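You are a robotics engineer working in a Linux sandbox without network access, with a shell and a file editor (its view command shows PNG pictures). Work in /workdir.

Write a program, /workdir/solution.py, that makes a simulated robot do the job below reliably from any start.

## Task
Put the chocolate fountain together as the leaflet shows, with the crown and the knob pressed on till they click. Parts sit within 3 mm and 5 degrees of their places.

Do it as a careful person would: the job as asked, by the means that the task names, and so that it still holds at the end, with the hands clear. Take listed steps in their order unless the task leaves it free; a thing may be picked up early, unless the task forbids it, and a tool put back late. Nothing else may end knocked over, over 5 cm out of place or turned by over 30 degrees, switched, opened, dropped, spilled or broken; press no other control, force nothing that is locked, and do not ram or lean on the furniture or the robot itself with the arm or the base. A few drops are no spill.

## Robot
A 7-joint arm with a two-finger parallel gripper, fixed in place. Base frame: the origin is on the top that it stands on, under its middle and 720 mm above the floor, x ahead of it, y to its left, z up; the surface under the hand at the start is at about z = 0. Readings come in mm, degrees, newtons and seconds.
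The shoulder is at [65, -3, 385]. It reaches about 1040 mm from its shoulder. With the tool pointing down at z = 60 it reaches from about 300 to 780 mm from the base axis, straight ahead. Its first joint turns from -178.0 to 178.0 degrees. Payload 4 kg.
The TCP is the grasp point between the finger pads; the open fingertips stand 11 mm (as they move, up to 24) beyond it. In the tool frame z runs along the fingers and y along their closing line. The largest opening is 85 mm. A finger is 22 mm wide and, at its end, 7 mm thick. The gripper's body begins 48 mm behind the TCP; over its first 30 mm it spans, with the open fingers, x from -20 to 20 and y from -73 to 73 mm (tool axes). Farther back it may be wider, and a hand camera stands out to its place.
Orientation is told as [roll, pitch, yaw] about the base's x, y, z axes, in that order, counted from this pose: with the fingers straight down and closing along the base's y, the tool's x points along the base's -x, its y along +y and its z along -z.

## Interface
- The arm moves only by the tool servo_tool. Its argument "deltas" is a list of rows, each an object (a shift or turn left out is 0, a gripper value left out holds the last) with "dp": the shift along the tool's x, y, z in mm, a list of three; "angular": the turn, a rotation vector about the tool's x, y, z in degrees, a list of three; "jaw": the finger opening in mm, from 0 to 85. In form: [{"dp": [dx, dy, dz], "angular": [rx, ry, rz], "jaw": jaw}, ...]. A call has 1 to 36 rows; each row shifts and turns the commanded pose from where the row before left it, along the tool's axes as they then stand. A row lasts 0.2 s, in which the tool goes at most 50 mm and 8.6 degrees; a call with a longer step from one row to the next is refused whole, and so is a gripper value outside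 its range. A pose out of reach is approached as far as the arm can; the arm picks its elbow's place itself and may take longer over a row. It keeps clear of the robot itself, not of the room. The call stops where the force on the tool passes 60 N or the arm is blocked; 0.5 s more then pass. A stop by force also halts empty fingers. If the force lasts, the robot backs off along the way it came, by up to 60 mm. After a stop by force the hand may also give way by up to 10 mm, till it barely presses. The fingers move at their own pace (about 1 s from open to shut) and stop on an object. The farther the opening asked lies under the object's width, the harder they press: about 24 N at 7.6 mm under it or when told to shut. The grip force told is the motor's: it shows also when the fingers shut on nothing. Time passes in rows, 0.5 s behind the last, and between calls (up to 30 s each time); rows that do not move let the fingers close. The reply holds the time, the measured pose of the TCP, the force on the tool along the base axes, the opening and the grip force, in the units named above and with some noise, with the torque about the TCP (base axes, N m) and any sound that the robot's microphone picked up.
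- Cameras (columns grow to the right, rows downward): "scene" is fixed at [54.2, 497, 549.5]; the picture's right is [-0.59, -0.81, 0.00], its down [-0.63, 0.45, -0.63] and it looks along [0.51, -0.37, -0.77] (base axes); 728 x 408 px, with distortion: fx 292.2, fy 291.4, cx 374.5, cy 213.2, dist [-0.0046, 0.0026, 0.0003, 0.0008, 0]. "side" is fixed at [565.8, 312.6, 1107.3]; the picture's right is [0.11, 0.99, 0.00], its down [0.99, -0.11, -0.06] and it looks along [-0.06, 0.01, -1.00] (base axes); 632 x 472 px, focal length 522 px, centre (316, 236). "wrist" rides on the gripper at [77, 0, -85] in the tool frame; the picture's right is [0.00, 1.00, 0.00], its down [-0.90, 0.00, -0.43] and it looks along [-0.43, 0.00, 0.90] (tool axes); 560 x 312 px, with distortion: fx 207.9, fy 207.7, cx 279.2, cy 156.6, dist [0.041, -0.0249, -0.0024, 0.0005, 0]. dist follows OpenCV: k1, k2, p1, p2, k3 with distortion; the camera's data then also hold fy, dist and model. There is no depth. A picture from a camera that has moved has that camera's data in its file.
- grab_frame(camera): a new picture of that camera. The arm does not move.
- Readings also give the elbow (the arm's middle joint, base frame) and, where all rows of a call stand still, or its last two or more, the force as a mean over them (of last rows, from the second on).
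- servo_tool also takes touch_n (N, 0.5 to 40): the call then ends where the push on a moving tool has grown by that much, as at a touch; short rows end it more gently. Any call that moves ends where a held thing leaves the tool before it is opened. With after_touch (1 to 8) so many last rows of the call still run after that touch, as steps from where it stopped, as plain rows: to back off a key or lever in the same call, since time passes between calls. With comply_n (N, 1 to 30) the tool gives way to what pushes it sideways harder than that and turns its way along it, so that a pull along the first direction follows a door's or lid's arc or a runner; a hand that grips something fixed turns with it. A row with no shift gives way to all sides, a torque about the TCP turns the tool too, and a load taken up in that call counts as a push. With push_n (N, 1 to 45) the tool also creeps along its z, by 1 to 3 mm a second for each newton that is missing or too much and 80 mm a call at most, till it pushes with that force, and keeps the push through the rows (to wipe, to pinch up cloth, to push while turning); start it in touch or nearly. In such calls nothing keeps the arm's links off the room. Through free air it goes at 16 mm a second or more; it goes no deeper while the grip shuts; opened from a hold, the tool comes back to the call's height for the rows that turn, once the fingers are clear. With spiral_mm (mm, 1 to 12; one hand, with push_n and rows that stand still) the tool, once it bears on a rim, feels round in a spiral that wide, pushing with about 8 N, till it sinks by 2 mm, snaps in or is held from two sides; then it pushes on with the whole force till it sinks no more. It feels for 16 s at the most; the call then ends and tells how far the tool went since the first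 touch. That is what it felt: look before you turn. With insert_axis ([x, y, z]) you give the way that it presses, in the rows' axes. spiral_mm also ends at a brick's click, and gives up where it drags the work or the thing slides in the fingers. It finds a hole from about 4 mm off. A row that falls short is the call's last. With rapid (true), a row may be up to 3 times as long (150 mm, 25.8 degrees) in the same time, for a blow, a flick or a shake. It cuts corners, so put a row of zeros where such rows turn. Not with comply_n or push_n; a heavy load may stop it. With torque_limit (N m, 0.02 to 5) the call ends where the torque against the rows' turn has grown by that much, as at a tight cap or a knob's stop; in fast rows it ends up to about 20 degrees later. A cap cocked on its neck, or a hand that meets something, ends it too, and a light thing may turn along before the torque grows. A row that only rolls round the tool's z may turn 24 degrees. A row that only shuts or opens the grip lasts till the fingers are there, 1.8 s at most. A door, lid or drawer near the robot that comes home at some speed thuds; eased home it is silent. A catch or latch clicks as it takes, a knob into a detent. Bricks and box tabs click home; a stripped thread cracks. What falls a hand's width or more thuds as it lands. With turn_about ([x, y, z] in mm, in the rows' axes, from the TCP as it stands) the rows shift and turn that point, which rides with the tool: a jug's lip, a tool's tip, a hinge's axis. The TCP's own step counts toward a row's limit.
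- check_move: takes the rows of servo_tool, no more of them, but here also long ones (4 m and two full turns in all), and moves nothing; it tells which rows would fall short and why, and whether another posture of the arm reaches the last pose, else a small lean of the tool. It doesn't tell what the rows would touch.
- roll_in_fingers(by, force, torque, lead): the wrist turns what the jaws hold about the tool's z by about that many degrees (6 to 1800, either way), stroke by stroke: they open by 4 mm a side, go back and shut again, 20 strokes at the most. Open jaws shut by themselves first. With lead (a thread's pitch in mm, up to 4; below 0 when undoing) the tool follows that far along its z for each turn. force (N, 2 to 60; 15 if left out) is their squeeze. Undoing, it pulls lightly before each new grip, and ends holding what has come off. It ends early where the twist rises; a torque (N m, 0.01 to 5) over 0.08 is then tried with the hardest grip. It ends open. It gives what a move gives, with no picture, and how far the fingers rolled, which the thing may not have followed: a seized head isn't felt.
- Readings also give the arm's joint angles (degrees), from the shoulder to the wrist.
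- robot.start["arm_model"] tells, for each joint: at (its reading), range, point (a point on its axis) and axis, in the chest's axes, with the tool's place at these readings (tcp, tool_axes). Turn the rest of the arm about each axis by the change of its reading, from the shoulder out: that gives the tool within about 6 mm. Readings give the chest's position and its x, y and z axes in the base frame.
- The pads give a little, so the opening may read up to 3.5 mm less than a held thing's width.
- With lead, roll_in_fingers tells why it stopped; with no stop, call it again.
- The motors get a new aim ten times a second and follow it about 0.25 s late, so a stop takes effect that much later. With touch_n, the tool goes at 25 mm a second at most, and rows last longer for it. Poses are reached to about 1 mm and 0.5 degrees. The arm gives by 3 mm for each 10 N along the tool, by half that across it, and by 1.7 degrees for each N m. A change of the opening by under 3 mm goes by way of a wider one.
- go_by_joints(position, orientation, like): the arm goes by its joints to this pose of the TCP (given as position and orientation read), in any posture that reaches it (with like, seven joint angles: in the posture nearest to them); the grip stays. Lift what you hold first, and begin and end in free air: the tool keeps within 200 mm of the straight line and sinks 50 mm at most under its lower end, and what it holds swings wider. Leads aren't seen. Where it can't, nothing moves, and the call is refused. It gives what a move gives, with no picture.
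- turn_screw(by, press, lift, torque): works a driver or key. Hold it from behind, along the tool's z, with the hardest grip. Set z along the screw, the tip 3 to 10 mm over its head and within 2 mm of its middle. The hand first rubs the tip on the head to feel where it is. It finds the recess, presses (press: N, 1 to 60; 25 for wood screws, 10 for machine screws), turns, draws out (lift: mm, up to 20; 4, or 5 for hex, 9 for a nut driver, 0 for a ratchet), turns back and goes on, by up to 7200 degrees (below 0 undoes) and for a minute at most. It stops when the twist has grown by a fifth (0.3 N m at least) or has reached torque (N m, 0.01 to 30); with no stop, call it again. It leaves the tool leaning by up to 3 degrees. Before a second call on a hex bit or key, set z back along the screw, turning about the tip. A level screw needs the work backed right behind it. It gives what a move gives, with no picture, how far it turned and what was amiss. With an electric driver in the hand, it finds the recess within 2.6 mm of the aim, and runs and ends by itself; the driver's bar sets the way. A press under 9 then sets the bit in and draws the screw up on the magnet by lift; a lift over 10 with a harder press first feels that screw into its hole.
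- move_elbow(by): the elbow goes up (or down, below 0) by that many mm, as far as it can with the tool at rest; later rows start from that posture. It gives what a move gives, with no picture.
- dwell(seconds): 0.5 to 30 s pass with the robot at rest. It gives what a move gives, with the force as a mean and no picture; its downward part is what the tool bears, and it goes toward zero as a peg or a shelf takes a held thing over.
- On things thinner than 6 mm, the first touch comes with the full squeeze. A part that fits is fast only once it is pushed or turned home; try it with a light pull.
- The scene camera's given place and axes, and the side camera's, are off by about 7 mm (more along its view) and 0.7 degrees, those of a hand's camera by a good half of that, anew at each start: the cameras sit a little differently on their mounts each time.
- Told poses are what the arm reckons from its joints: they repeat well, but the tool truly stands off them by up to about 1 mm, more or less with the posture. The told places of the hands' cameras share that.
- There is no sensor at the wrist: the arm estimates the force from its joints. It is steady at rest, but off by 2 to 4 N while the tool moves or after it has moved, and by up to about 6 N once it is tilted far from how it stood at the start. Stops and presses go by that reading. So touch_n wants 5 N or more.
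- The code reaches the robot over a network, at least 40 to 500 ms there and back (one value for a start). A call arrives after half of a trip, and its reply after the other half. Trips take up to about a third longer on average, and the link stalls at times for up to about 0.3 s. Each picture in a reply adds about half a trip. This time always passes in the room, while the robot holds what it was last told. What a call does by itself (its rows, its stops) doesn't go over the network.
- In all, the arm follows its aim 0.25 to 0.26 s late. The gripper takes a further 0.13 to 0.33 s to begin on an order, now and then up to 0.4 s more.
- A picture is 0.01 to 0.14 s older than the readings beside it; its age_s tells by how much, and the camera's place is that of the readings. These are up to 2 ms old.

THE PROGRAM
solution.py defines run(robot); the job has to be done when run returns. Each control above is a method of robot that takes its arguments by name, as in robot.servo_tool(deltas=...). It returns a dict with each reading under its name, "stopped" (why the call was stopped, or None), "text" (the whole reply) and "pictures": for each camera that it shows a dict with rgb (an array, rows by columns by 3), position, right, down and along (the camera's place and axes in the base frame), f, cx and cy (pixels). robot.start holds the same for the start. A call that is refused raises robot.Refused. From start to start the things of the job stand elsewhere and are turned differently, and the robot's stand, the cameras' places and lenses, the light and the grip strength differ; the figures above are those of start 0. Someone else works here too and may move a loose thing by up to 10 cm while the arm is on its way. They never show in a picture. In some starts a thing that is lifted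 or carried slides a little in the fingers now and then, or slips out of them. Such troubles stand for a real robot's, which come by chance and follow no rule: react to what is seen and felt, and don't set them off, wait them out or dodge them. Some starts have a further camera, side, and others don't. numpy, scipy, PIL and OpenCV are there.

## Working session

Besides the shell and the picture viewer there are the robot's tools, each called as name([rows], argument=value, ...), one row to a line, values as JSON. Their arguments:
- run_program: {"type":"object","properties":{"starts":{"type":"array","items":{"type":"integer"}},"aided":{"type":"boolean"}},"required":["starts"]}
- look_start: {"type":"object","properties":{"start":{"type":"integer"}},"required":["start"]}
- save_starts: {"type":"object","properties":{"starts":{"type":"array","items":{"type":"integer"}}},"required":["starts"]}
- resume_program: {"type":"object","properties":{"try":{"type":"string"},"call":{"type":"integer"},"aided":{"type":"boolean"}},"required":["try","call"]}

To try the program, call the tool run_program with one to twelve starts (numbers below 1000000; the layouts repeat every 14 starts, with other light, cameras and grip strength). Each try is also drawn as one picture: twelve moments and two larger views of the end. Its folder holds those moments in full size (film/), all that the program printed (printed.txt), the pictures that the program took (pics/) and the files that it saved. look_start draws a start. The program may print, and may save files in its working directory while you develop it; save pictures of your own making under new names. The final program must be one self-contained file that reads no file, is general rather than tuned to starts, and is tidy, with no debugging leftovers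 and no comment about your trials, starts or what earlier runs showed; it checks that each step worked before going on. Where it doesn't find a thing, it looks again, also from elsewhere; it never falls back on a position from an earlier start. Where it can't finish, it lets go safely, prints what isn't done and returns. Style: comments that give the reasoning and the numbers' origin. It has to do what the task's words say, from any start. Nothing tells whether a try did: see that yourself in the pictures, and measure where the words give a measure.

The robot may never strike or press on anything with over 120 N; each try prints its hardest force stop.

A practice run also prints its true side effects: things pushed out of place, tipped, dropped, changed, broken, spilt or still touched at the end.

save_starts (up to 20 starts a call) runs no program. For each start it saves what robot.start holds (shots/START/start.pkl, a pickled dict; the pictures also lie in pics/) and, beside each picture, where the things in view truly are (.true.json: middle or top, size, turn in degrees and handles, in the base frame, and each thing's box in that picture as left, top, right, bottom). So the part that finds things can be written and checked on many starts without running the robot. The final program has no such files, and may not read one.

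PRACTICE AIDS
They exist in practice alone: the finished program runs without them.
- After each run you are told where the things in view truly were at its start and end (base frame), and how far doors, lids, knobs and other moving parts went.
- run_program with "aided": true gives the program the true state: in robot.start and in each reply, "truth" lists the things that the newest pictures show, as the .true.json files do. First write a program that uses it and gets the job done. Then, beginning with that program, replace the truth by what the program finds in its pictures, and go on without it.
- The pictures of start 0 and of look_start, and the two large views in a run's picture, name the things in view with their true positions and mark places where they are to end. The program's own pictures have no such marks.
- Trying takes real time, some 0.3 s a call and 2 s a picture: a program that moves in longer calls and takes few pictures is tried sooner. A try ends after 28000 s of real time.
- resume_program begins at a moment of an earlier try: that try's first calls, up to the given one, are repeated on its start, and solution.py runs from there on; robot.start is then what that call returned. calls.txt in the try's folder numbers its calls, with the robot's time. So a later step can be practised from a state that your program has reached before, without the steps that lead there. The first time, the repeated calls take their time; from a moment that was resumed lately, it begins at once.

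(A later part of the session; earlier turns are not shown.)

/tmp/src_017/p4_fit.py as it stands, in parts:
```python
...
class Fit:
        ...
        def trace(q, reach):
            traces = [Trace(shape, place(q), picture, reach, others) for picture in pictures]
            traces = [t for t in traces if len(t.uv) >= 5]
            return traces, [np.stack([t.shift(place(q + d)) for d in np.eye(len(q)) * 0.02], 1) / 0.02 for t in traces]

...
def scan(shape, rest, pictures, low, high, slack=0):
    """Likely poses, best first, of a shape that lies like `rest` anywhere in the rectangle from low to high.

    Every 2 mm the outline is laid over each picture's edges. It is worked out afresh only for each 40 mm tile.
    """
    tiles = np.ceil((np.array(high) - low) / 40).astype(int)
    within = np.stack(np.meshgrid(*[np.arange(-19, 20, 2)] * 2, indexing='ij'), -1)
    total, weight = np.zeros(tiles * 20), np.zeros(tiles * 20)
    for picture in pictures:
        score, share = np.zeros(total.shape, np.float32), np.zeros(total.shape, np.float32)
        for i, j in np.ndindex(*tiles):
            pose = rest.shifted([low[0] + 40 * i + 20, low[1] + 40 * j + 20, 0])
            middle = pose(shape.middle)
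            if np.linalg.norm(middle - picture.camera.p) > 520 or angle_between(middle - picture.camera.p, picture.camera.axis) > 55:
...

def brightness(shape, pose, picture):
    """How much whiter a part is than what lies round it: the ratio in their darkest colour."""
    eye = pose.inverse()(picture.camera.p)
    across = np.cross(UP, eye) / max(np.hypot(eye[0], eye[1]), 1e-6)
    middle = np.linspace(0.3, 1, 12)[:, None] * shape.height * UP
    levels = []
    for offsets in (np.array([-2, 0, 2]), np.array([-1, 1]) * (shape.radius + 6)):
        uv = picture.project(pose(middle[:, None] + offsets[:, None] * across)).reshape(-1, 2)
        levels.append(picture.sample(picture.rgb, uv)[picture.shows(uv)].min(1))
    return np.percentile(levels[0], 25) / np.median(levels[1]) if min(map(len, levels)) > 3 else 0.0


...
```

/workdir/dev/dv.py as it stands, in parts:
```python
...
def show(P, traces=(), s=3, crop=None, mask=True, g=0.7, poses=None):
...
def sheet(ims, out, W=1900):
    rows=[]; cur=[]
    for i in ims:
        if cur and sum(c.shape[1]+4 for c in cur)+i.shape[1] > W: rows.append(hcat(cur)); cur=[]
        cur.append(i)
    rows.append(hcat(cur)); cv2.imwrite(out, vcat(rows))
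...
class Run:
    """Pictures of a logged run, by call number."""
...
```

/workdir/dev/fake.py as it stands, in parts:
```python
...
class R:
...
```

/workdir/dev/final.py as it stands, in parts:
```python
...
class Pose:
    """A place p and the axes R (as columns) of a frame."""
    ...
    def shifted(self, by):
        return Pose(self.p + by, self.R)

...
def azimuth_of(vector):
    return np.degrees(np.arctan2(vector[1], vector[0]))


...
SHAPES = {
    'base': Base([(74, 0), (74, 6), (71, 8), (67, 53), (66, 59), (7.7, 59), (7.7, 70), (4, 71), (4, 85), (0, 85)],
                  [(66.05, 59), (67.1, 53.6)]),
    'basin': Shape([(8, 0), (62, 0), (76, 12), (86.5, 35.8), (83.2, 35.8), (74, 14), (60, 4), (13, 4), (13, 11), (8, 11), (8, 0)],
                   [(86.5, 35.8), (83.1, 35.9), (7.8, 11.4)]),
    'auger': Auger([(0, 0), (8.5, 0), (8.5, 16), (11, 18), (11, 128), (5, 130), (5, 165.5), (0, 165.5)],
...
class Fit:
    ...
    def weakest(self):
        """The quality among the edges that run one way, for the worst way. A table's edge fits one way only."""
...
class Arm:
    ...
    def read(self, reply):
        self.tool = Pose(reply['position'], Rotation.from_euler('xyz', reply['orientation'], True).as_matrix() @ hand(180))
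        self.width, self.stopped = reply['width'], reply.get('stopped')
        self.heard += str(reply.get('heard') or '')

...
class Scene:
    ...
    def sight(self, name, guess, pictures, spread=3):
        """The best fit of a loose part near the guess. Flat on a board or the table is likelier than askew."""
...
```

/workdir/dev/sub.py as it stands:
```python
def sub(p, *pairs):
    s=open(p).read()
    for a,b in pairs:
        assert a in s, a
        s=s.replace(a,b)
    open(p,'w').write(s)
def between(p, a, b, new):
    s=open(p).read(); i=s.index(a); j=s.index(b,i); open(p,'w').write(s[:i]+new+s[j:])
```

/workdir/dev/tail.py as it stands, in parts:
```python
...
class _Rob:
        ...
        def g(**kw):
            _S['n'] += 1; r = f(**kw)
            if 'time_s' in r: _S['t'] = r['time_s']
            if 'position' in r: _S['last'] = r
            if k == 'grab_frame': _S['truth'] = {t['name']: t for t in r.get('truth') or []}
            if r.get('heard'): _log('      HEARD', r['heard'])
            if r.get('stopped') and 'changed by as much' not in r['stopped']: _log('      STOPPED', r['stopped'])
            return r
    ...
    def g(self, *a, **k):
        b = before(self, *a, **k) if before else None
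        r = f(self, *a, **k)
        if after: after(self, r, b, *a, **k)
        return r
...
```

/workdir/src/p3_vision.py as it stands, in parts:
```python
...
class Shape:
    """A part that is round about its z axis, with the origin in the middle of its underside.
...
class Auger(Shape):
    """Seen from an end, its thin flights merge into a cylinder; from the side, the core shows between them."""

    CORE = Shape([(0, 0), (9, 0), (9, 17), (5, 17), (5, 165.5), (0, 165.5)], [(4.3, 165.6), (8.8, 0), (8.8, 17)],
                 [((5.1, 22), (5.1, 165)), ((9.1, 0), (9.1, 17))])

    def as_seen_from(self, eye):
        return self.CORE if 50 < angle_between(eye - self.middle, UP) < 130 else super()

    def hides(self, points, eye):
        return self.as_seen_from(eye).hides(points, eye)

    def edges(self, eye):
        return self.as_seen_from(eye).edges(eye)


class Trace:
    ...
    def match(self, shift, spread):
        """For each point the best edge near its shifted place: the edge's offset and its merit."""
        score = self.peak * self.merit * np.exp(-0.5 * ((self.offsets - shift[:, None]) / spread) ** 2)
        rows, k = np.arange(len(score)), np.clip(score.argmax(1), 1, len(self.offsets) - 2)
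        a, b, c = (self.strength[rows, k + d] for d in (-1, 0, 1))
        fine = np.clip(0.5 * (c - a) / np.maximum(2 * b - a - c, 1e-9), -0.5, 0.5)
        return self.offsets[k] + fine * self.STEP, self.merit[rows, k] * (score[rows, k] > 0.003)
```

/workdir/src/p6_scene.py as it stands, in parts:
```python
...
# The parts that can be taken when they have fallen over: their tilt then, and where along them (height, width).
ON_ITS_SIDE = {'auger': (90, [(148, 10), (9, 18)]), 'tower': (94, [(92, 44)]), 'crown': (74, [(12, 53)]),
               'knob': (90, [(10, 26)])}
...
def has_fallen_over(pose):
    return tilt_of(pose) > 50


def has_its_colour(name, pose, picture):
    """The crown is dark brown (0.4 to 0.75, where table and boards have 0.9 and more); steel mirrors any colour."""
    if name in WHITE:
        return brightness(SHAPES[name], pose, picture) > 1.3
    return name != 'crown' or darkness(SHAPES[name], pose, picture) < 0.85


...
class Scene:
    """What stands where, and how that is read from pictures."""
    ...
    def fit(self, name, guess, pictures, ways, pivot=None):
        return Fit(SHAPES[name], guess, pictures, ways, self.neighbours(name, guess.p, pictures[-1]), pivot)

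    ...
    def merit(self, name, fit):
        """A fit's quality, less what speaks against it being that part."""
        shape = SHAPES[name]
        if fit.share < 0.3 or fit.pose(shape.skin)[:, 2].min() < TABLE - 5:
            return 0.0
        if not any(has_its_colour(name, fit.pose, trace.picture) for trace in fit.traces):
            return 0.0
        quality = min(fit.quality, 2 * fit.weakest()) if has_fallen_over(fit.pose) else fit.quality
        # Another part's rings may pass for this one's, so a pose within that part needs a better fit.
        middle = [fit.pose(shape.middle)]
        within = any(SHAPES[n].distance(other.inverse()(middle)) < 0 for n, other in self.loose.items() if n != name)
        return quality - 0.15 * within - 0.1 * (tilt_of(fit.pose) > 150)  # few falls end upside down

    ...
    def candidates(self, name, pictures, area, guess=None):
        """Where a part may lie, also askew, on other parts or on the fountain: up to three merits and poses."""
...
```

View /tmp/a.png

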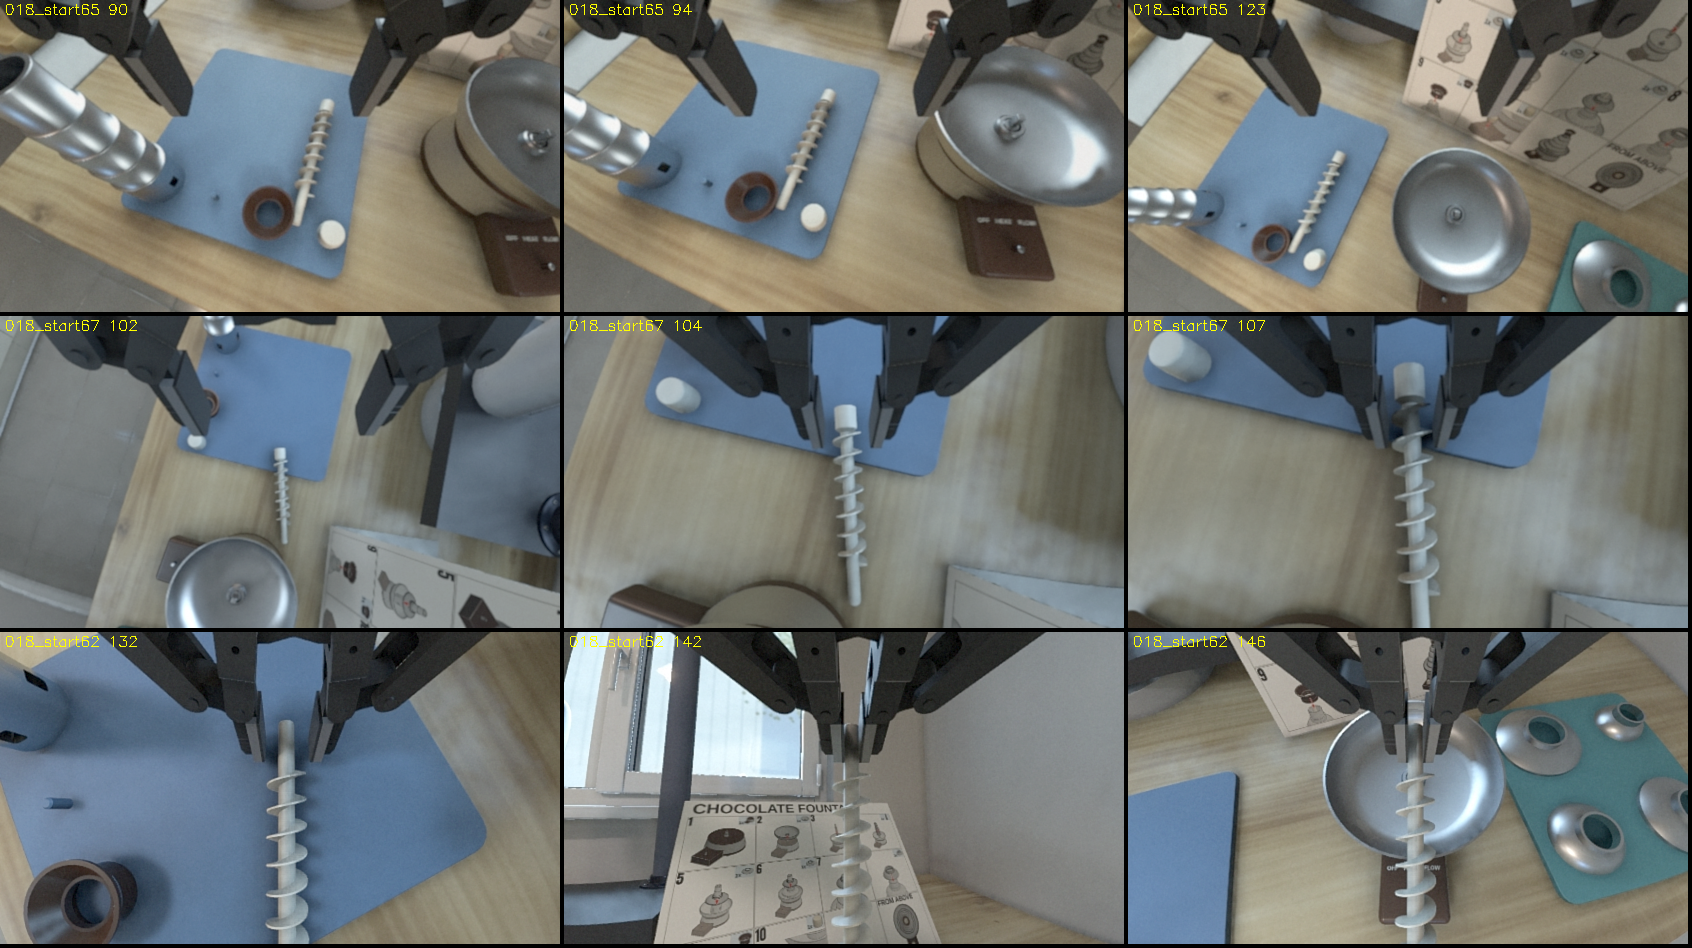

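```bash
cd /workdir; cat dev/fallen.py; for s in 61 63 64 66 69; do echo == $s; grep -E "GAP|TAKEN|HEARD|STOPPED|TROUBLE|PICKED|NOT IN REACH|grip 0" runs/018_start$s/log.txt | cut -c1-200 | sed -n 4,16p; done
```

```text
exec(open('/workdir/dev/dv.py').read()); import time
def scene_of(m):
    s=Scene(); s.base=Pose(*m['base']); s.built=list(m['built']); s.loose={n:Pose(*p) for n,p in m['loose'].items()}; return s
for f in sorted(glob.glob('/workdir/runs/013_*/drops.pkl')):
    R=Run(os.path.dirname(f))
    for d in pickle.load(open(f,'rb')):
        t=d['truth']
        if not t or t['centre'][2]<0 or not any(k in d['name'] for k in sys.argv[1].split(',')): continue
        if len(sys.argv)>2 and not eval(sys.argv[2]): continue
        P=[R[n] for n in d['more'] or d['views']]; s=scene_of(P[0].m); near=np.array(t['centre'][:2]) if d['more'] else d['near'][:2]
        if not os.environ.get('RAW'):
            n0=(d['more'] or d['views'])[0]; C=[]
            for n,m in R.by.items():
                tt=[x for x in m['truth'] if x['name']==t['name']]
                if n>n0 and tt and np.linalg.norm(np.array(tt[0]['centre'])-t['centre'])<1.5 and m['tool'][0][2]>240 and not m['held']:
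                    Q=R[n]; b=flat_distance(Q.camera.p,P[0].camera.p)
                    if 70<b<260: C.append((abs(b-140),Q))
            C=[c[1] for c in sorted(C,key=lambda c:c[0])]
            if not C: C=[P[1]]
            far=[c for c in C if flat_distance(c.camera.p,C[0].camera.p)>60]
            P=[P[0],C[0]]+far[:1]
        t0=time.time(); M=[]
        om=Scene.merit
        def mm(self,n,f):
            r=om(self,n,f); M.append((r,f)); return r
        Scene.merit=mm
        s.loose[d["name"]]=Pose([*near,8]); C=s.candidates(d["name"],P,(near-140,near+140)); Scene.merit=om; mid=SHAPES[d["name"]].middle
        print(f.split('/')[-2][4:],d['name'],'true tilt',t['tilt'],len(P),'|',[(np.round(p(mid)-t['centre']).astype(int).tolist(),round(tilt_of(p)),round(float(m),2)) for m,p in C],f'{time.time()-t0:.0f}s',flush=True)
== 61
  #65 grip 0 w9.7 g39.1 moved[0.1 -0.1 -0.2] F[-0 -1 -0]
TAKEN auger Way(azimuth=10, lean=0, hold=140, width=9.6, cost=0) [-0.1 0.0 163.8] tilt[0.3 -0.0]
      HEARD thud, thud
TROUBLE laid down
PICKED auger False [487.2 182.5 8.0] tilt[0.0 0.0]  TRUE[768.0 440.0] z[-725.0, -690.0] yaw-197.0 tilt90
PICKED auger False [487.2 182.5 8.0] tilt[0.0 0.0]  TRUE[768.0 440.0] z[-725.0, -690.0] yaw-197.0 tilt90
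PICKED auger False [487.2 182.5 8.0] tilt[0.0 0.0]  TRUE[768.0 440.0] z[-725.0, -690.0] yaw-197.0 tilt90
TROUBLE the auger is nowhere to be seen
PICKED auger False [487.2 182.5 8.0] tilt[0.0 0.0]  TRUE[768.0 440.0] z[-725.0, -690.0] yaw-197.0 tilt90
PICKED auger False [487.2 182.5 8.0] tilt[0.0 0.0]  TRUE[768.0 440.0] z[-725.0, -690.0] yaw-197.0 tilt90
PICKED auger False [487.2 182.5 8.0] tilt[0.0 0.0]  TRUE[768.0 440.0] z[-725.0, -690.0] yaw-197.0 tilt90
TROUBLE the auger is nowhere to be seen
PICKED auger False [487.2 182.5 8.0] tilt[0.0 0.0]  TRUE[768.0 440.0] z[-725.0, -690.0] yaw-197.0 tilt90
== 63
  #62 grip 0 w9.9 g39.8 moved[0.2 -0.1 0.1] F[1 -0 1]
TAKEN auger Way(azimuth=0, lean=0, hold=140, width=9.6, cost=0) [0.1 0.0 164.1] tilt[-0.0 -0.1]
TROUBLE laid down
PICKED auger True [463.7 210.2 11.3] tilt[27.9 50.0]  TRUE[504.0 283.0] z[-1.0, 25.0] yaw61.0 tilt90
  #116 grip 0 w9.7 g39.9 moved[0.0 0.1 0.2] F[2 -0 0]
TROUBLE the auger had fallen over
PICKED auger True [277.2 40.5 19.0] tilt[56.4 10.2]  TRUE[360.0 56.0] z[6.0, 36.0] yaw10.0 tilt90
  #173 grip 0 w23.5 g40.4 moved[0.0 0.0 0.0] F[-0 0 0]
  #185 grip 0 w23.5 g39.3 moved[-0.2 -0.1 0.0] F[-0 -0 1]
  #197 grip 0 w23.1 g40.3 moved[0.2 0.0 0.2] F[1 0 0]
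TROUBLE the auger had fallen over
PICKED auger False [281.8 40.9 21.1] tilt[56.3 10.3]  TRUE[362.0 56.0] z[6.0, 36.0] yaw10.0 tilt90
PICKED auger True [280.5 40.9 18.4] tilt[56.4 10.2]  TRUE[362.0 56.0] z[6.0, 36.0] yaw10.0 tilt90
== 64
   GAP -0.3 az 50 off [0.0 0.0 0.0] lateral [-0.2 -0.0]
  #84 grip 0 w9.9 g33.9 moved[0.0 0.0 0.2] F[-2 0 0]
TAKEN auger Way(azimuth=0, lean=0, hold=140, width=9.6, cost=0) [-0.4 0.0 163.9] tilt[0.2 0.1]
TROUBLE laid down
PICKED auger True [410.4 140.3 20.5] tilt[-51.4 25.4]  TRUE[337.0 178.0] z[6.0, 36.0] yaw-207.0 tilt90
  #133 grip 0 w23.2 g34.0 moved[0.0 0.2 0.1] F[-1 2 2]
TROUBLE the auger had fallen over
PICKED auger True [437.6 27.4 21.1] tilt[-54.0 19.1]  TRUE[361.0 55.0] z[6.0, 36.0] yaw-200.0 tilt90
  #190 grip 0 w23.2 g33.5 moved[0.1 0.2 0.2] F[-1 -0 1]
TROUBLE the auger had fallen over
PICKED auger True [423.0 104.4 22.0] tilt[-44.2 -36.4]  TRUE[361.0 52.0] z[6.0, 36.0] yaw-140.0 tilt90
  #247 grip 0 w18.3 g34.1 moved[-0.2 -0.2 0.5] F[-2 2 2]
TROUBLE the auger had fallen over
== 66
  #63 grip 0 w10.0 g34.9 moved[0.2 -0.2 0.2] F[-1 -1 1]
TAKEN auger Way(azimuth=0, lean=0, hold=140, width=9.6, cost=0) [-1.4 0.0 164.0] tilt[0.4 -0.2]
TROUBLE laid down
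PICKED auger True [475.8 301.2 10.7] tilt[53.5 -20.6]  TRUE[553.0 271.0] z[-2.0, 27.0] yaw-21.0 tilt90
  #100 grip 0 w9.6 g34.7 moved[1.4 -1.2 1.2] F[1 -1 1]
TROUBLE the auger had fallen over
PICKED auger True [290.9 41.2 19.1] tilt[56.3 10.4]  TRUE[373.0 55.0] z[6.0, 36.0] yaw10.0 tilt90
  #154 grip 0 w9.6 g34.9 moved[0.2 0.1 0.3] F[-0 0 2]
TROUBLE the auger had fallen over
PICKED auger True [289.1 42.9 19.6] tilt[56.4 10.0]  TRUE[371.0 56.0] z[6.0, 36.0] yaw10.0 tilt90
  #209 grip 0 w9.6 g34.4 moved[0.1 -0.1 0.3] F[-0 -1 3]
TROUBLE the auger had fallen over
PICKED auger True [290.2 41.6 19.7] tilt[56.4 10.1]  TRUE[372.0 55.0] z[6.0, 36.0] yaw10.0 tilt90
== 69
  #65 grip 0 w10.0 g20.5 moved[0.1 0.0 0.4] F[-1 -0 -0]
TAKEN auger Way(azimuth=10, lean=0, hold=140, width=9.6, cost=0) [-1.1 0.0 163.9] tilt[0.5 -0.2]
      HEARD thud
TROUBLE laid down
PICKED auger True [414.3 122.7 25.7] tilt[-0.5 57.0]  TRUE[413.0 205.0] z[-9.0, 44.0] yaw84.0 tilt96
  #102 grip 0 w16.8 g20.6 moved[0.2 -0.3 0.3] F[0 1 0]
TROUBLE the auger had fallen over
PICKED auger True [313.3 93.9 19.5] tilt[36.6 -44.1]  TRUE[366.0 30.0] z[4.0, 38.0] yaw-50.0 tilt90
  #140 grip 0 w23.5 g20.5 moved[-0.1 0.1 0.3] F[1 0 -2]
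  #153 grip 0 w23.2 g20.8 moved[0.2 -0.2 0.1] F[-1 0 1]
TROUBLE the auger had fallen over
PICKED auger True [282.4 22.4 20.5] tilt[56.4 10.0]  TRUE[364.0 36.0] z[4.0, 39.0] yaw10.0 tilt90
TROUBLE the arm fell short of its goal
```

```bash
cd /workdir; cat > /tmp/e.py <<'E'
exec(open('dev/sub.py').read())
sub('src/p4_fit.py',
('''def brightness(shape, pose, picture):
    """How much whiter a part is than what lies round it: the ratio in their darkest colour."""
''','''def brightness(shape, pose, picture, span):
    """How much whiter that span of a part's height is than what lies round it: the ratio in their darkest colour."""
'''),
("np.linspace(0.3, 1, 12)[:, None] * shape.height","np.linspace(*span, 12)[:, None] * shape.height"),
("tiles = np.ceil((np.array(high) - low) / 40).astype(int)","tiles = np.ceil((np.array(high) - low) / 40).astype(int).clip(1)"))
sub('src/p6_scene.py',
('''def has_its_colour(name, pose, picture):
''','''def has_its_colour(name, pose, picture, span=(0.3, 1)):
'''),
("return brightness(SHAPES[name], pose, picture) > 1.3","return brightness(SHAPES[name], pose, picture, span) > 1.3"),
('''        if not any(has_its_colour(name, fit.pose, trace.picture) for trace in fit.traces):
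            return 0.0
''','''        # The auger's flights repeat, so from the side only its white ends tell a fit from one that is a turn off.
        spans = [(0.3, 1)] + [(0.01, 0.1), (0.9, 0.99)] * (name == 'auger' and has_fallen_over(fit.pose))
        if not all(any(has_its_colour(name, fit.pose, t.picture, span) for t in fit.traces) for span in spans):
            return 0.0
'''),
("[(148, 10), (9, 18)]","[(148, 10), (7, 21)]"))
E
python3 /tmp/e.py
cat > dev/lying.py <<'E'
exec(open('/workdir/dev/dv.py').read()); import re,time
def scene_of(m):
    s=Scene(); s.base=Pose(*m['base']); s.built=list(m['built']); s.loose={n:Pose(*p) for n,p in m['loose'].items()}; return s
for st in sys.argv[1].split(','):
    d='018_start'+st; R=Run(d); looks=[]; k=0; seen=[]
    for l in open(R.d+'/log.txt'):
        if l.startswith(('LOOK_FOR','PICKED')): looks=[]
        m=re.match(r'\s+#(\d+) LOOK',l)
        if m: looks.append(int(m[1]))
        if l.startswith('CANDIDATES auger') and looks:
            P=[R[n] for n in looks]; looks=[]
            t=[p.truth.get('fountain auger') for p in P]; t=[x for x in t if x]
            if not t or t[0]['centre'][2]<0 or len(P)>3: continue
            c=np.array(t[0]['centre']); key=(len(P),tuple(np.round(c/20)))
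            if seen.count(key)>=(1 if len(P)==3 else 2): continue
            seen.append(key)
            s=scene_of(P[0].m); g=s.loose['auger']; mid=g(SHAPES['auger'].middle)[:2] if len(P)==2 else g.p[:2]; w=20 if len(P)==2 else 140
            C=s.candidates('auger',P,(mid-w,mid+w),g)
            print(st,P[0].name[-3:],len(P),'guess',np.round(g(SHAPES['auger'].middle)-c).astype(int).tolist(),'|',[(np.round(p(SHAPES['auger'].middle)-c).astype(int).tolist(),round(azimuth_of(p.axis)),round(float(m),2)) for m,p in C],flush=True)
E
(OMP_NUM_THREADS=1 timeout 570 python3 dev/lying.py 62,63,64,65 > /tmp/l1.txt 2>&1 &  OMP_NUM_THREADS=1 timeout 570 python3 dev/lying.py 66,67,69 > /tmp/l2.txt 2>&1; wait); cat /tmp/l1.txt /tmp/l2.txt
```

```text
Traceback (most recent call last):
  File "/workdir/dev/lying.py", line 18, in <module>
    C=s.candidates('auger',P,(mid-w,mid+w),g)
  File "/workdir/src/p6_scene.py", line 170, in candidates
    for merit, fit in sorted(((self.merit(name, fit), fit) for fit in fits), key=lambda pair: -pair[0]):
                      ~~~~~~^^^^^^^^^^^^^^^^^^^^^^^^^^^^^^^^^^^^^^^^^^^^^^^^^^^^^^^^^^^^^^^^^^^^^^^^^^^
  File "/workdir/src/p6_scene.py", line 170, in <genexpr>
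    for merit, fit in sorted(((self.merit(name, fit), fit) for fit in fits), key=lambda pair: -pair[0]):
                               ~~~~~~~~~~^^^^^^^^^^^
  File "/workdir/src/p6_scene.py", line 123, in merit
    spans = [(0.3, 1)] + [(0.01, 0.1), (0.9, 0.99)] * (name == 'auger' and has_fallen_over(fit.pose))
                         ~~~~~~~~~~~~~~~~~~~~~~~~~~~^~~~~~~~~~~~~~~~~~~~~~~~~~~~~~~~~~~~~~~~~~~~~~~~~
TypeError: can't multiply sequence by non-int of type 'numpy.bool'
Traceback (most recent call last):
  File "/workdir/dev/lying.py", line 18, in <module>
    C=s.candidates('auger',P,(mid-w,mid+w),g)
  File "/workdir/src/p6_scene.py", line 170, in candidates
    for merit, fit in sorted(((self.merit(name, fit), fit) for fit in fits), key=lambda pair: -pair[0]):
                      ~~~~~~^^^^^^^^^^^^^^^^^^^^^^^^^^^^^^^^^^^^^^^^^^^^^^^^^^^^^^^^^^^^^^^^^^^^^^^^^^^
  File "/workdir/src/p6_scene.py", line 170, in <genexpr>
    for merit, fit in sorted(((self.merit(name, fit), fit) for fit in fits), key=lambda pair: -pair[0]):
                               ~~~~~~~~~~^^^^^^^^^^^
  File "/workdir/src/p6_scene.py", line 123, in merit
    spans = [(0.3, 1)] + [(0.01, 0.1), (0.9, 0.99)] * (name == 'auger' and has_fallen_over(fit.pose))
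                         ~~~~~~~~~~~~~~~~~~~~~~~~~~~^~~~~~~~~~~~~~~~~~~~~~~~~~~~~~~~~~~~~~~~~~~~~~~~~
TypeError: can't multiply sequence by non-int of type 'numpy.bool'
```

```bash
cd /workdir; cat > /tmp/e.py <<'E'
exec(open('dev/sub.py').read())
sub('src/p6_scene.py',
('''        spans = [(0.3, 1)] + [(0.01, 0.1), (0.9, 0.99)] * (name == 'auger' and has_fallen_over(fit.pose))
''','''        spans = [(0.01, 0.1), (0.3, 1), (0.9, 0.99)] if name == 'auger' and has_fallen_over(fit.pose) else [(0.3, 1)]
'''))
E
python3 /tmp/e.py
(OMP_NUM_THREADS=1 timeout 570 python3 dev/lying.py 62,63,64,65 > /tmp/l1.txt 2>&1 &  OMP_NUM_THREADS=1 timeout 570 python3 dev/lying.py 66,67,69 > /tmp/l2.txt 2>&1; wait); cat /tmp/l1.txt /tmp/l2.txt
```

```text
62 111 3 guess [33, 55, 70] | [([0, 1, -1], -115, 0.54), ([-1, 1, -4], 67, 0.31)]
62 118 2 guess [0, 1, 0] | [([0, 1, 0], -115, 0.55)]
63  77 3 guess [-33, -64, 79] | [([-1, 1, -3], 61, 0.44), ([90, -59, 77], 90, 0.22)]
63  84 2 guess [-1, 1, -3] | [([-3, 1, 2], -118, 0.29)]
63  92 2 guess [-137, -45, 80] | [([-149, -47, 72], 137, 0.25), ([-119, -48, 68], 136, 0.24), ([-139, -44, 77], 138, 0.23)]
63 134 3 guess [3, 0, -1] | [([-1, 0, 0], 10, 0.46), ([-158, -6, 56], -45, 0.32), ([1, 5, -15], 10, 0.27)]
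63 141 2 guess [-1, 0, 0] | []
63 149 2 guess [17, 3, 0] | []
64  99 3 guess [63, -10, 70] | [([-2, -2, -2], 155, 0.37), ([-71, 39, 129], 10, 0.28)]
64 106 2 guess [-3, -2, -2] | [([-1, -1, 0], 154, 0.41)]
64 113 2 guess [-71, 39, 129] | []
64 151 3 guess [-2, -1, -3] | [([-2, -1, -1], 161, 0.4), ([-4, -2, -8], -17, 0.25)]
64 158 2 guess [-2, -1, -1] | [([-1, 0, 0], 160, 0.4)]
64 166 2 guess [-4, -1, -6] | [([-1, -1, -3], -19, 0.3)]
65  79 3 guess [-63, 6, 70] | [([0, 0, -1], 3, 0.47), ([-199, 58, 72], 5, 0.28)]
65  86 2 guess [-1, 0, -2] | [([0, 0, -2], 3, 0.46)]
65  94 2 guess [16, 1, -3] | [([0, 0, -2], 3, 0.45)]
65 382 3 guess [1, 0, -2] | [([0, 1, -2], 9, 0.47), ([-213, 125, 67], 176, 0.39), ([-154, 20, 66], -45, 0.27)]
65 389 2 guess [0, 1, -2] | [([0, 0, -2], 9, 0.42)]
65 397 2 guess [17, 4, -3] | [([-3, 1, -10], 11, 0.3)]
66  78 3 guess [-66, -89, 79] | [([0, 1, -1], -21, 0.56), ([-1, 1, 0], 159, 0.4), ([25, -9, -1], 159, 0.3)]
66  85 2 guess [0, 1, -1] | [([0, 0, -2], -21, 0.6), ([-1, 1, 0], 158, 0.33)]
66 116 3 guess [1, 0, -1] | [([-1, 1, -1], 10, 0.48), ([-166, -5, 59], -43, 0.24)]
66 123 2 guess [-1, 1, -1] | [([-1, 1, -2], 10, 0.46)]
66 131 2 guess [24, 6, -1] | []
66 392 3 guess [2, 1, -1] | [([-1, 1, -1], 10, 0.49), ([-1, 1, -1], -170, 0.33), ([-162, 29, 61], -45, 0.27)]
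66 399 2 guess [-1, 1, -1] | [([-1, 1, -1], 10, 0.44)]
66 407 2 guess [-2, 1, 0] | [([-1, 1, 1], -170, 0.29)]
67  78 3 guess [14, -63, 74] | [([-12, 41, -1], -75, 0.25), ([2, -18, -10], 106, 0.23)]
67  85 2 guess [0, 1, 2] | [([21, 22, 68], 46, 0.22)]
67  93 2 guess [-6, 23, 2] | [([-13, 20, -9], 111, 0.23)]
67 181 3 guess [-4, 17, -2] | [([-5, 15, -2], -74, 0.44), ([2, 1, 7], -75, 0.37), ([1, 0, 1], 107, 0.34)]
67 188 2 guess [1, -1, 3] | []
67 282 2 guess [-5, 16, 0] | []
67 375 3 guess [-5, 16, -1] | [([1, -3, 0], -72, 0.44), ([1, -2, 0], 108, 0.32)]
67 382 2 guess [2, -3, 2] | []
67 475 2 guess [2, -6, -3] | []
69  80 3 guess [-4, -83, 74] | [([1, 0, 0], 90, 0.54), ([-1, 0, -5], -90, 0.29)]
69  87 2 guess [0, 0, 0] | [([1, 0, 0], 90, 0.62), ([1, -3, 0], -91, 0.29)]
69 118 3 guess [-3, 3, -10] | [([0, 1, -2], -50, 0.61), ([0, 1, -2], 129, 0.38), ([-101, 86, 54], -50, 0.33)]
69 125 2 guess [0, 1, -2] | [([0, 0, -1], -50, 0.63)]
69 178 2 guess [-1, 1, -1] | [([0, 1, -1], 10, 0.48), ([-21, -13, 57], -5, 0.25)]
```

```bash
cd /workdir; cat > /tmp/a.py <<'E'
exec(open('dev/dv.py').read())
def scene_of(m):
    s=Scene(); s.base=Pose(*m['base']); s.built=list(m['built']); s.loose={n:Pose(*p) for n,p in m['loose'].items()}; return s
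ims=[]
for st,n0 in ((63,84),(63,141),(67,85),(67,188),(67,382),(64,106),(65,86),(66,123)):
    R=Run(f'018_start{st}'); ns=sorted(n for n in R.by if n>=n0)[:2]; P=[R[n] for n in ns]; s=scene_of(P[0].m)
    f=s.sight('auger',s.loose['auger'],P)
    print(st,ns,round(f.quality,2),round(f.weakest(),2),[[round(float(brightness(SHAPES['auger'],f.pose.shifted(f.pose.axis*d),p,sp)),2) for sp in ((0.01,0.1),(0.3,1),(0.9,0.99)) for p in P] for d in (0,18,-18)])
    if st in (63,67):
        for t in f.traces: ims.append(show(t.picture,[t],s=2,crop='auto',mask=False))
sheet(ims,'/tmp/a.png',1500)
E
python3 /tmp/a.py
```

```text
63 [84, 88] 0.41 0.31 [[1.01, 0.88, 1.46, 1.59, 2.17, 2.05], [0.87, 0.82, 1.3, 1.47, 0.93, 1.13], [0.52, 0.93, 1.37, 1.43, 2.37, 1.95]]
63 [141, 145] 0.39 0.31 [[1.3, 1.21, 1.71, 1.74, 2.46, 2.42], [1.25, 1.22, 1.42, 1.55, 0.84, 0.79], [0.97, 0.97, 1.65, 1.7, 2.53, 2.49]]
67 [85, 89] 0.49 0.27 [[3.01, 2.32, 1.18, 1.08, 0.89, 0.75], [1.92, 1.75, 1.01, 0.9, 1.02, 0.77], [1.05, 1.01, 1.37, 1.34, 0.53, 0.91]]
67 [188, 192] 0.42 0.23 [[0.87, 0.75, 1.83, 1.58, 2.99, 2.32], [0.54, 0.91, 1.67, 1.49, 1.04, 0.99], [1.0, 0.79, 1.79, 1.45, 2.01, 1.66]]
67 [382, 386] 0.43 0.21 [[1.0, 0.78, 1.76, 1.67, 3.27, 2.38], [0.82, 0.97, 1.71, 1.45, 1.04, 0.99], [0.92, 0.82, 1.66, 1.57, 2.14, 1.79]]
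64 [106, 110] 0.4 0.28 [[2.41, 2.79, 1.75, 1.69, 1.39, 1.3], [1.7, 2.03, 1.66, 1.43, 0.99, 1.16], [0.95, 0.88, 1.8, 1.74, 1.49, 1.3]]
65 [86, 90] 0.46 0.34 [[1.54, 1.42, 2.06, 1.89, 3.41, 3.03], [1.33, 1.22, 1.94, 1.78, 0.9, 0.99], [1.01, 1.05, 1.99, 1.8, 3.14, 3.2]]
66 [123, 127] 0.46 0.38 [[1.6, 1.48, 1.78, 1.87, 2.6, 2.56], [1.47, 1.47, 1.74, 1.84, 0.84, 0.82], [1.06, 1.03, 1.7, 1.8, 2.7, 2.59]]
```

View /tmp/a.png

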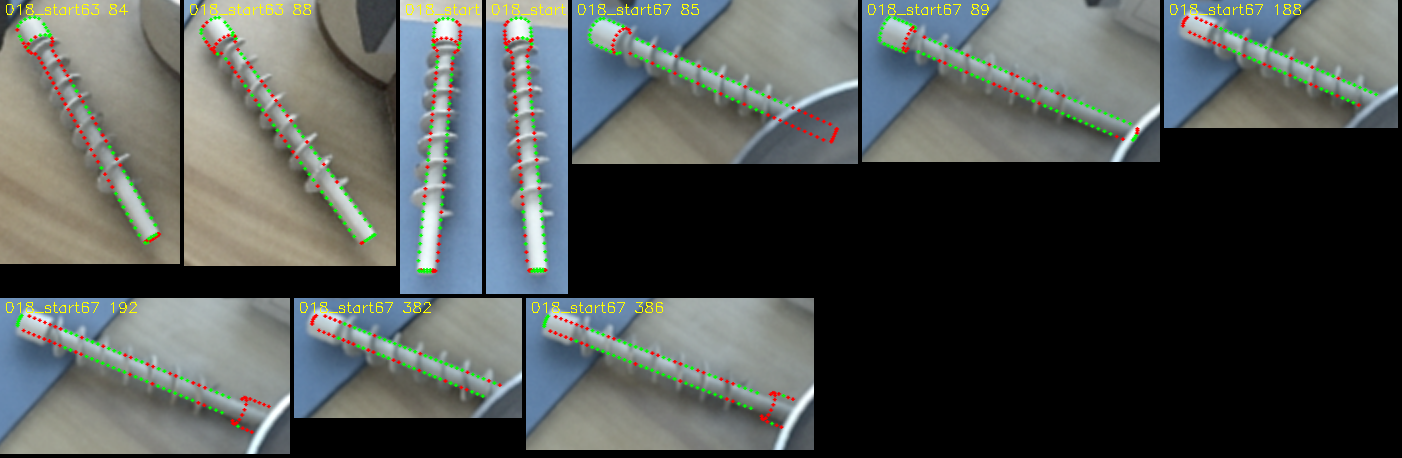

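```bash
cd /workdir; cat > /tmp/a.py <<'E'
exec(open('dev/dv.py').read())
ims=[]
for st,n0 in ((63,84),(63,141),(67,89)):
    R=Run(f'018_start{st}'); P=R[n0]; ims.append(show(P,s=2,mask=False,g=1))
sheet(ims,'/tmp/a.png',2300)
E
python3 /tmp/a.py
```

```text
(no output)
```

View /tmp/a.png

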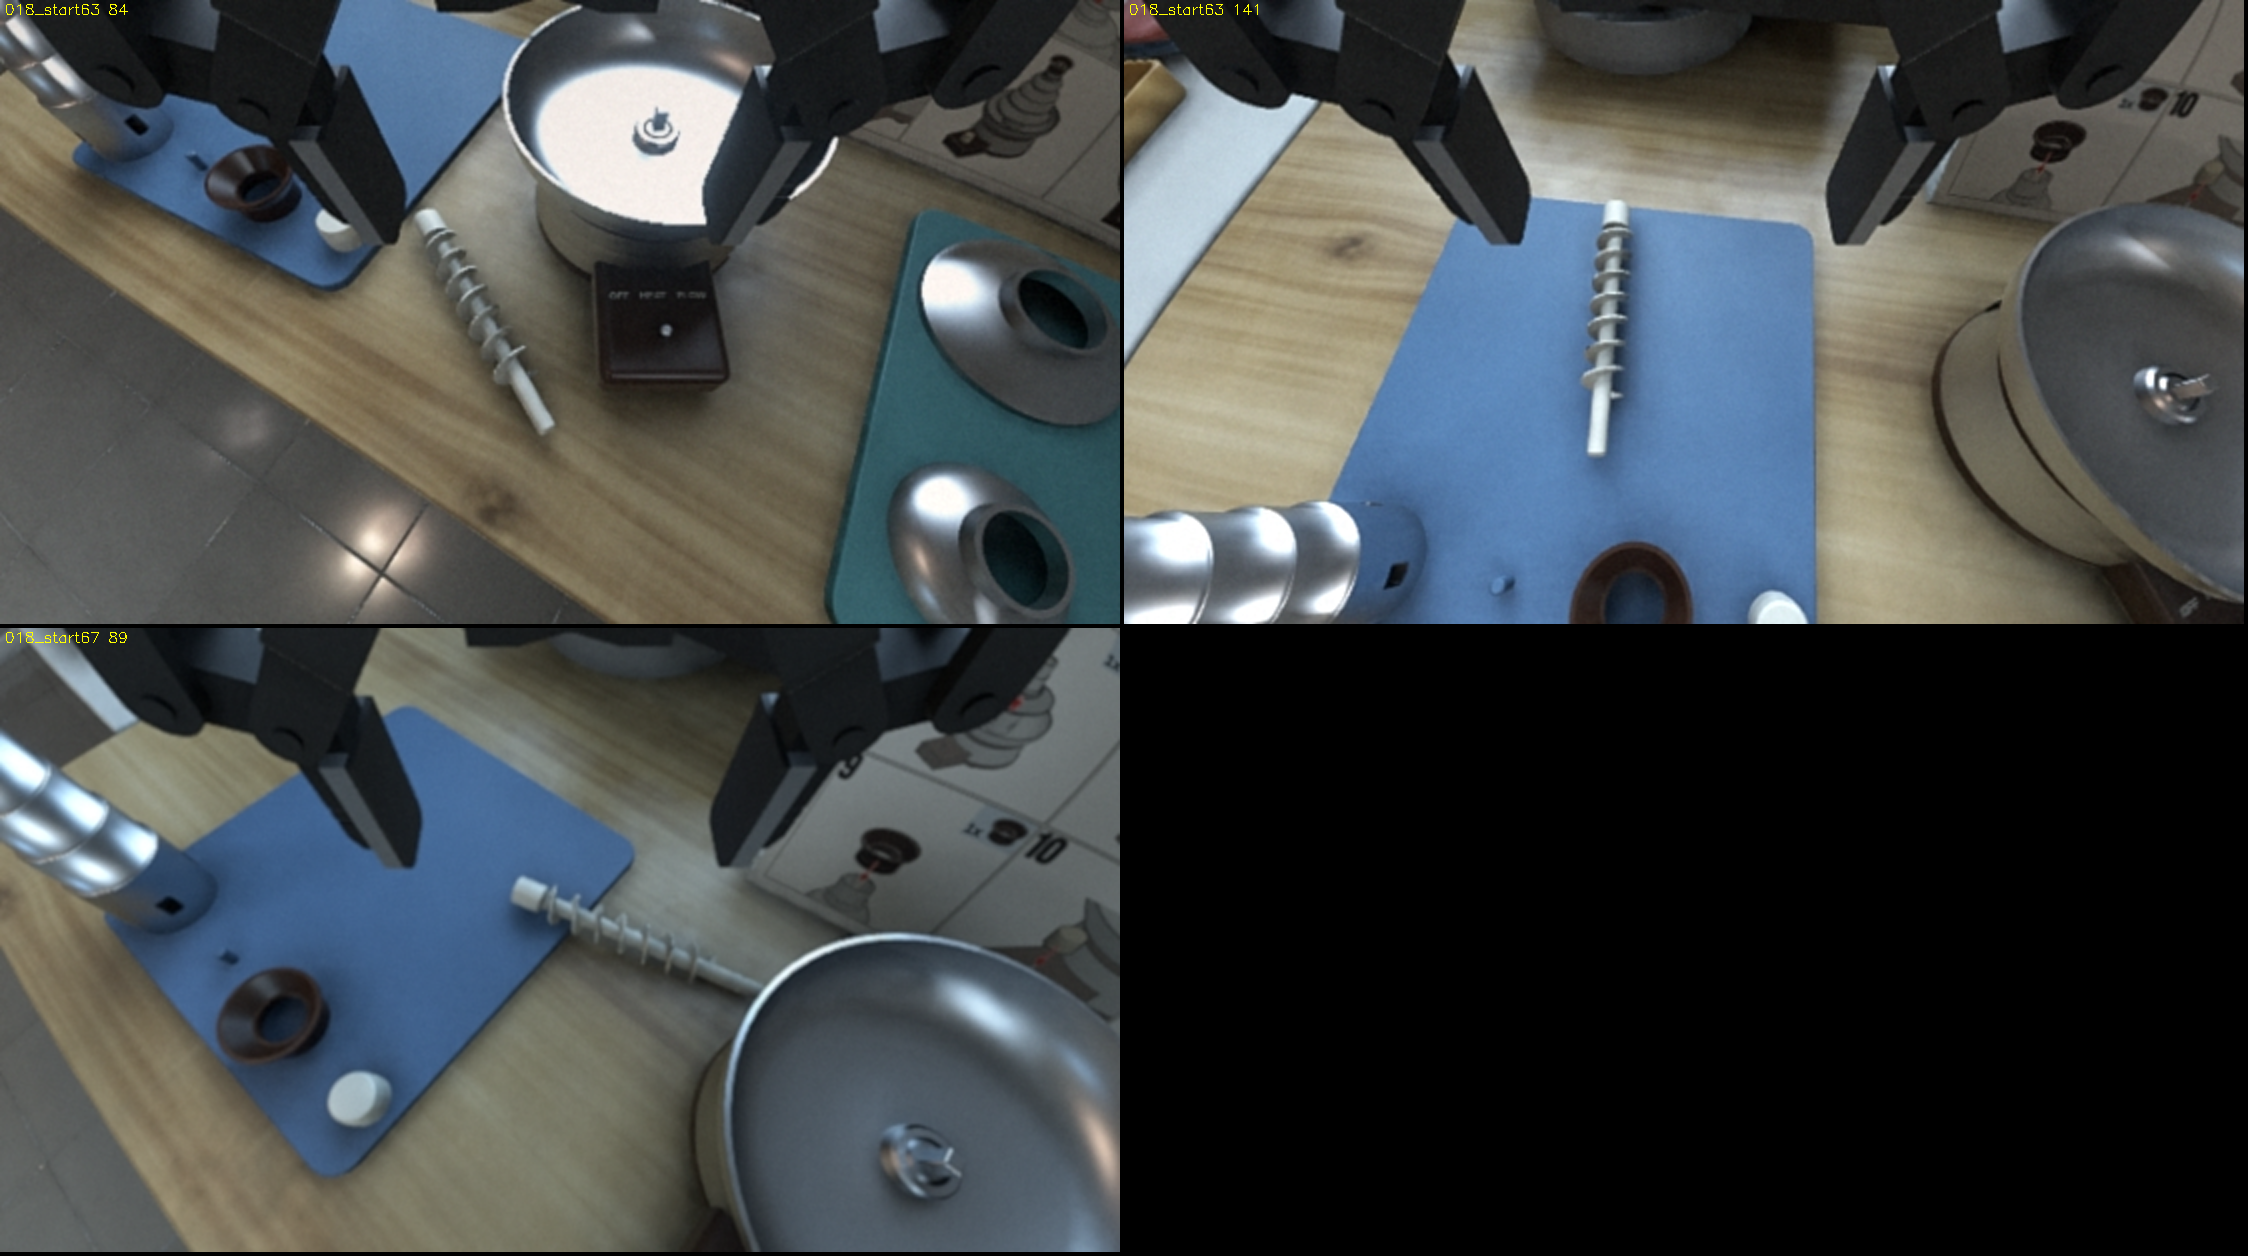

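```bash
cd /workdir; cat > /tmp/e.py <<'E'
exec(open('dev/sub.py').read())
sub('src/p4_fit.py',
('''def brightness(shape, pose, picture, span):
    """How much whiter that span of a part's height is than what lies round it: the ratio in their darkest colour."""
''','''def brightness(shape, pose, picture):
    """How much whiter a part is than what lies round it: the ratio in their darkest colour."""
'''),
("np.linspace(*span, 12)[:, None] * shape.height","np.linspace(0.3, 1, 12)[:, None] * shape.height"))
sub('src/p6_scene.py',
('''def has_its_colour(name, pose, picture, span=(0.3, 1)):
''','''def has_its_colour(name, pose, picture):
'''),
("return brightness(SHAPES[name], pose, picture, span) > 1.3","return brightness(SHAPES[name], pose, picture) > 1.3"))
between('src/p6_scene.py',"        # The auger's flights repeat","        quality = min(fit","""        if not any(has_its_colour(name, fit.pose, trace.picture) for trace in fit.traces):
            return 0.0
""")
between('src/p3_vision.py',"    CORE = Shape(","    def as_seen_from","""    # Only the bare rod and the socket tell where it lies lengthwise, so their sides are counted three times.
    CORE = Shape([(0, 0), (9, 0), (9, 17), (5, 17), (5, 165.5), (0, 165.5)], [(4.3, 165.6), (8.8, 0)],
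                 [((5.1, 22), (5.1, 134))] + 3 * [((5.1, 134), (5.1, 165)), ((9.1, 0), (9.1, 16))])

""")
E
python3 /tmp/e.py
(OMP_NUM_THREADS=1 timeout 570 python3 dev/lying.py 62,63,64,65 > /tmp/l1.txt 2>&1 &  OMP_NUM_THREADS=1 timeout 570 python3 dev/lying.py 66,67,69 > /tmp/l2.txt 2>&1; wait); cat /tmp/l1.txt /tmp/l2.txt
```

```text
62 111 3 guess [33, 55, 70] | [([0, 1, 0], -116, 0.68), ([5, -2, -1], -121, 0.41), ([0, 1, -2], 67, 0.39)]
62 118 2 guess [0, 1, 0] | [([0, 1, -1], -115, 0.71), ([4, 4, -7], 72, 0.31), ([-9, -16, -2], 64, 0.27)]
63  77 3 guess [-33, -64, 79] | [([-1, 0, -2], 61, 0.53), ([-1, 0, -3], -122, 0.35)]
63  84 2 guess [-1, 1, -3] | [([0, -1, 0], 61, 0.6), ([11, 19, 0], 61, 0.31), ([2, -3, 18], -118, 0.3)]
63  92 2 guess [-137, -45, 80] | [([-119, -48, 68], 136, 0.24), ([-142, -43, 80], 138, 0.23), ([-124, -46, 70], 46, 0.23)]
63 134 3 guess [3, 0, -1] | [([-1, 0, 0], 10, 0.59), ([-1, -1, 1], -173, 0.34), ([-158, -6, 56], -45, 0.32)]
63 141 2 guess [-1, 0, 0] | [([-2, -1, -2], 10, 0.49)]
63 149 2 guess [17, 3, 0] | [([16, 2, 0], -169, 0.26)]
64  99 3 guess [63, -10, 70] | [([-2, -2, -2], 154, 0.44), ([-2, -3, 5], -24, 0.32), ([-3, -2, -6], -28, 0.31)]
64 106 2 guess [-3, -2, -2] | [([-1, -1, 0], 154, 0.51), ([-19, 7, -2], -27, 0.31), ([-26, 9, -12], 161, 0.28)]
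64 113 2 guess [-71, 39, 129] | []
64 151 3 guess [-2, -1, -3] | [([-1, -1, 0], 161, 0.47), ([4, 11, 0], -32, 0.26), ([-7, -6, -13], -19, 0.26)]
64 158 2 guess [-2, -1, -1] | [([-1, 0, -1], 160, 0.48), ([-19, 6, -2], -19, 0.32), ([-2, -4, -8], -15, 0.26)]
64 166 2 guess [-4, -1, -6] | []
65  79 3 guess [-63, 6, 70] | [([-1, 0, -1], 3, 0.62), ([16, 1, -2], -177, 0.4), ([-199, 58, 72], 5, 0.28)]
65  86 2 guess [-1, 0, -2] | [([0, 0, -2], 3, 0.61), ([13, 0, -5], 3, 0.34), ([0, -5, -14], 3, 0.31)]
65  94 2 guess [16, 1, -3] | [([0, -1, -4], 2, 0.49), ([15, 1, -3], 3, 0.37), ([38, 2, -2], -177, 0.36)]
65 382 3 guess [1, 0, -2] | [([0, 1, -1], 9, 0.62), ([-221, 125, 69], 172, 0.44), ([-1, 1, 1], -168, 0.33)]
65 389 2 guess [0, 1, -2] | [([0, 0, -1], 9, 0.57)]
65 397 2 guess [17, 4, -3] | [([17, 3, -1], 10, 0.32), ([13, 2, -2], -170, 0.3)]
66  78 3 guess [-66, -89, 79] | [([-1, 1, -1], -21, 0.72), ([41, -16, 0], 159, 0.38), ([-1, 1, 0], 162, 0.37)]
66  85 2 guess [0, 1, -1] | [([0, 0, -2], -21, 0.76), ([-1, 1, -1], 162, 0.35), ([-2, -7, 1], -13, 0.33)]
66 116 3 guess [1, 0, -1] | [([-1, 1, -1], 10, 0.6), ([43, 9, -1], -169, 0.34), ([28, 7, -1], -170, 0.3)]
66 123 2 guess [-1, 1, -1] | [([-1, 1, -1], 10, 0.61)]
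66 131 2 guess [24, 6, -1] | [([11, 6, -11], 11, 0.29)]
66 392 3 guess [2, 1, -1] | [([-1, 1, -1], 10, 0.61), ([44, 9, 0], -170, 0.33), ([-162, 29, 61], -45, 0.27)]
66 399 2 guess [-1, 1, -1] | [([-1, 1, -1], 10, 0.59)]
66 407 2 guess [-2, 1, 0] | [([-2, 1, -6], 11, 0.45), ([-1, 0, 1], -173, 0.27)]
67  78 3 guess [14, -63, 74] | [([0, -1, -1], 107, 0.56), ([-4, 20, 8], -74, 0.43), ([0, 0, 3], -77, 0.39)]
67  85 2 guess [0, 1, 2] | [([1, -2, 0], 105, 0.51), ([-3, 17, 2], -76, 0.46), ([2, 0, 3], -77, 0.33)]
67  93 2 guess [-6, 23, 2] | [([-5, 21, 1], -75, 0.53), ([1, 1, 2], 106, 0.48), ([-9, 39, 1], -75, 0.4)]
67 181 3 guess [-4, 17, -2] | [([-1, -5, -2], -77, 0.36), ([-5, 17, -1], -73, 0.34), ([-3, -7, -8], -69, 0.27)]
67 188 2 guess [1, -1, 3] | [([-3, 18, 2], -74, 0.49), ([1, -3, -1], -75, 0.33), ([-13, 18, -4], -68, 0.25)]
67 282 2 guess [-5, 16, 0] | [([1, 1, 2], 108, 0.47), ([-3, 17, 2], -73, 0.46), ([2, -4, 1], -74, 0.32)]
67 375 3 guess [-5, 16, -1] | [([-12, 38, -3], -72, 0.43), ([-5, 15, -2], -73, 0.43), ([-131, 241, -10], 96, 0.35)]
67 382 2 guess [2, -3, 2] | [([-4, 17, 1], -72, 0.5), ([1, -3, -2], -73, 0.36), ([-11, 18, -4], -69, 0.28)]
67 475 2 guess [2, -6, -3] | [([-3, 18, 4], -72, 0.52), ([-1, -7, -7], -77, 0.29), ([-11, 14, -4], -66, 0.28)]
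69  80 3 guess [-4, -83, 74] | [([0, 0, 0], 91, 0.69), ([1, 20, 4], -90, 0.45), ([0, 58, -5], -91, 0.44)]
69  87 2 guess [0, 0, 0] | [([1, 0, 0], 90, 0.76), ([1, 17, 1], -90, 0.47), ([-1, 13, -5], 89, 0.38)]
69 118 3 guess [-3, 3, -10] | [([0, 1, -2], -50, 0.75), ([11, -14, -4], 130, 0.41), ([0, 1, -1], 127, 0.36)]
69 125 2 guess [0, 1, -2] | [([0, 0, -1], -50, 0.77)]
69 178 2 guess [-1, 1, -1] | [([0, 1, -1], 10, 0.64), ([-21, -13, 57], -5, 0.25)]
```

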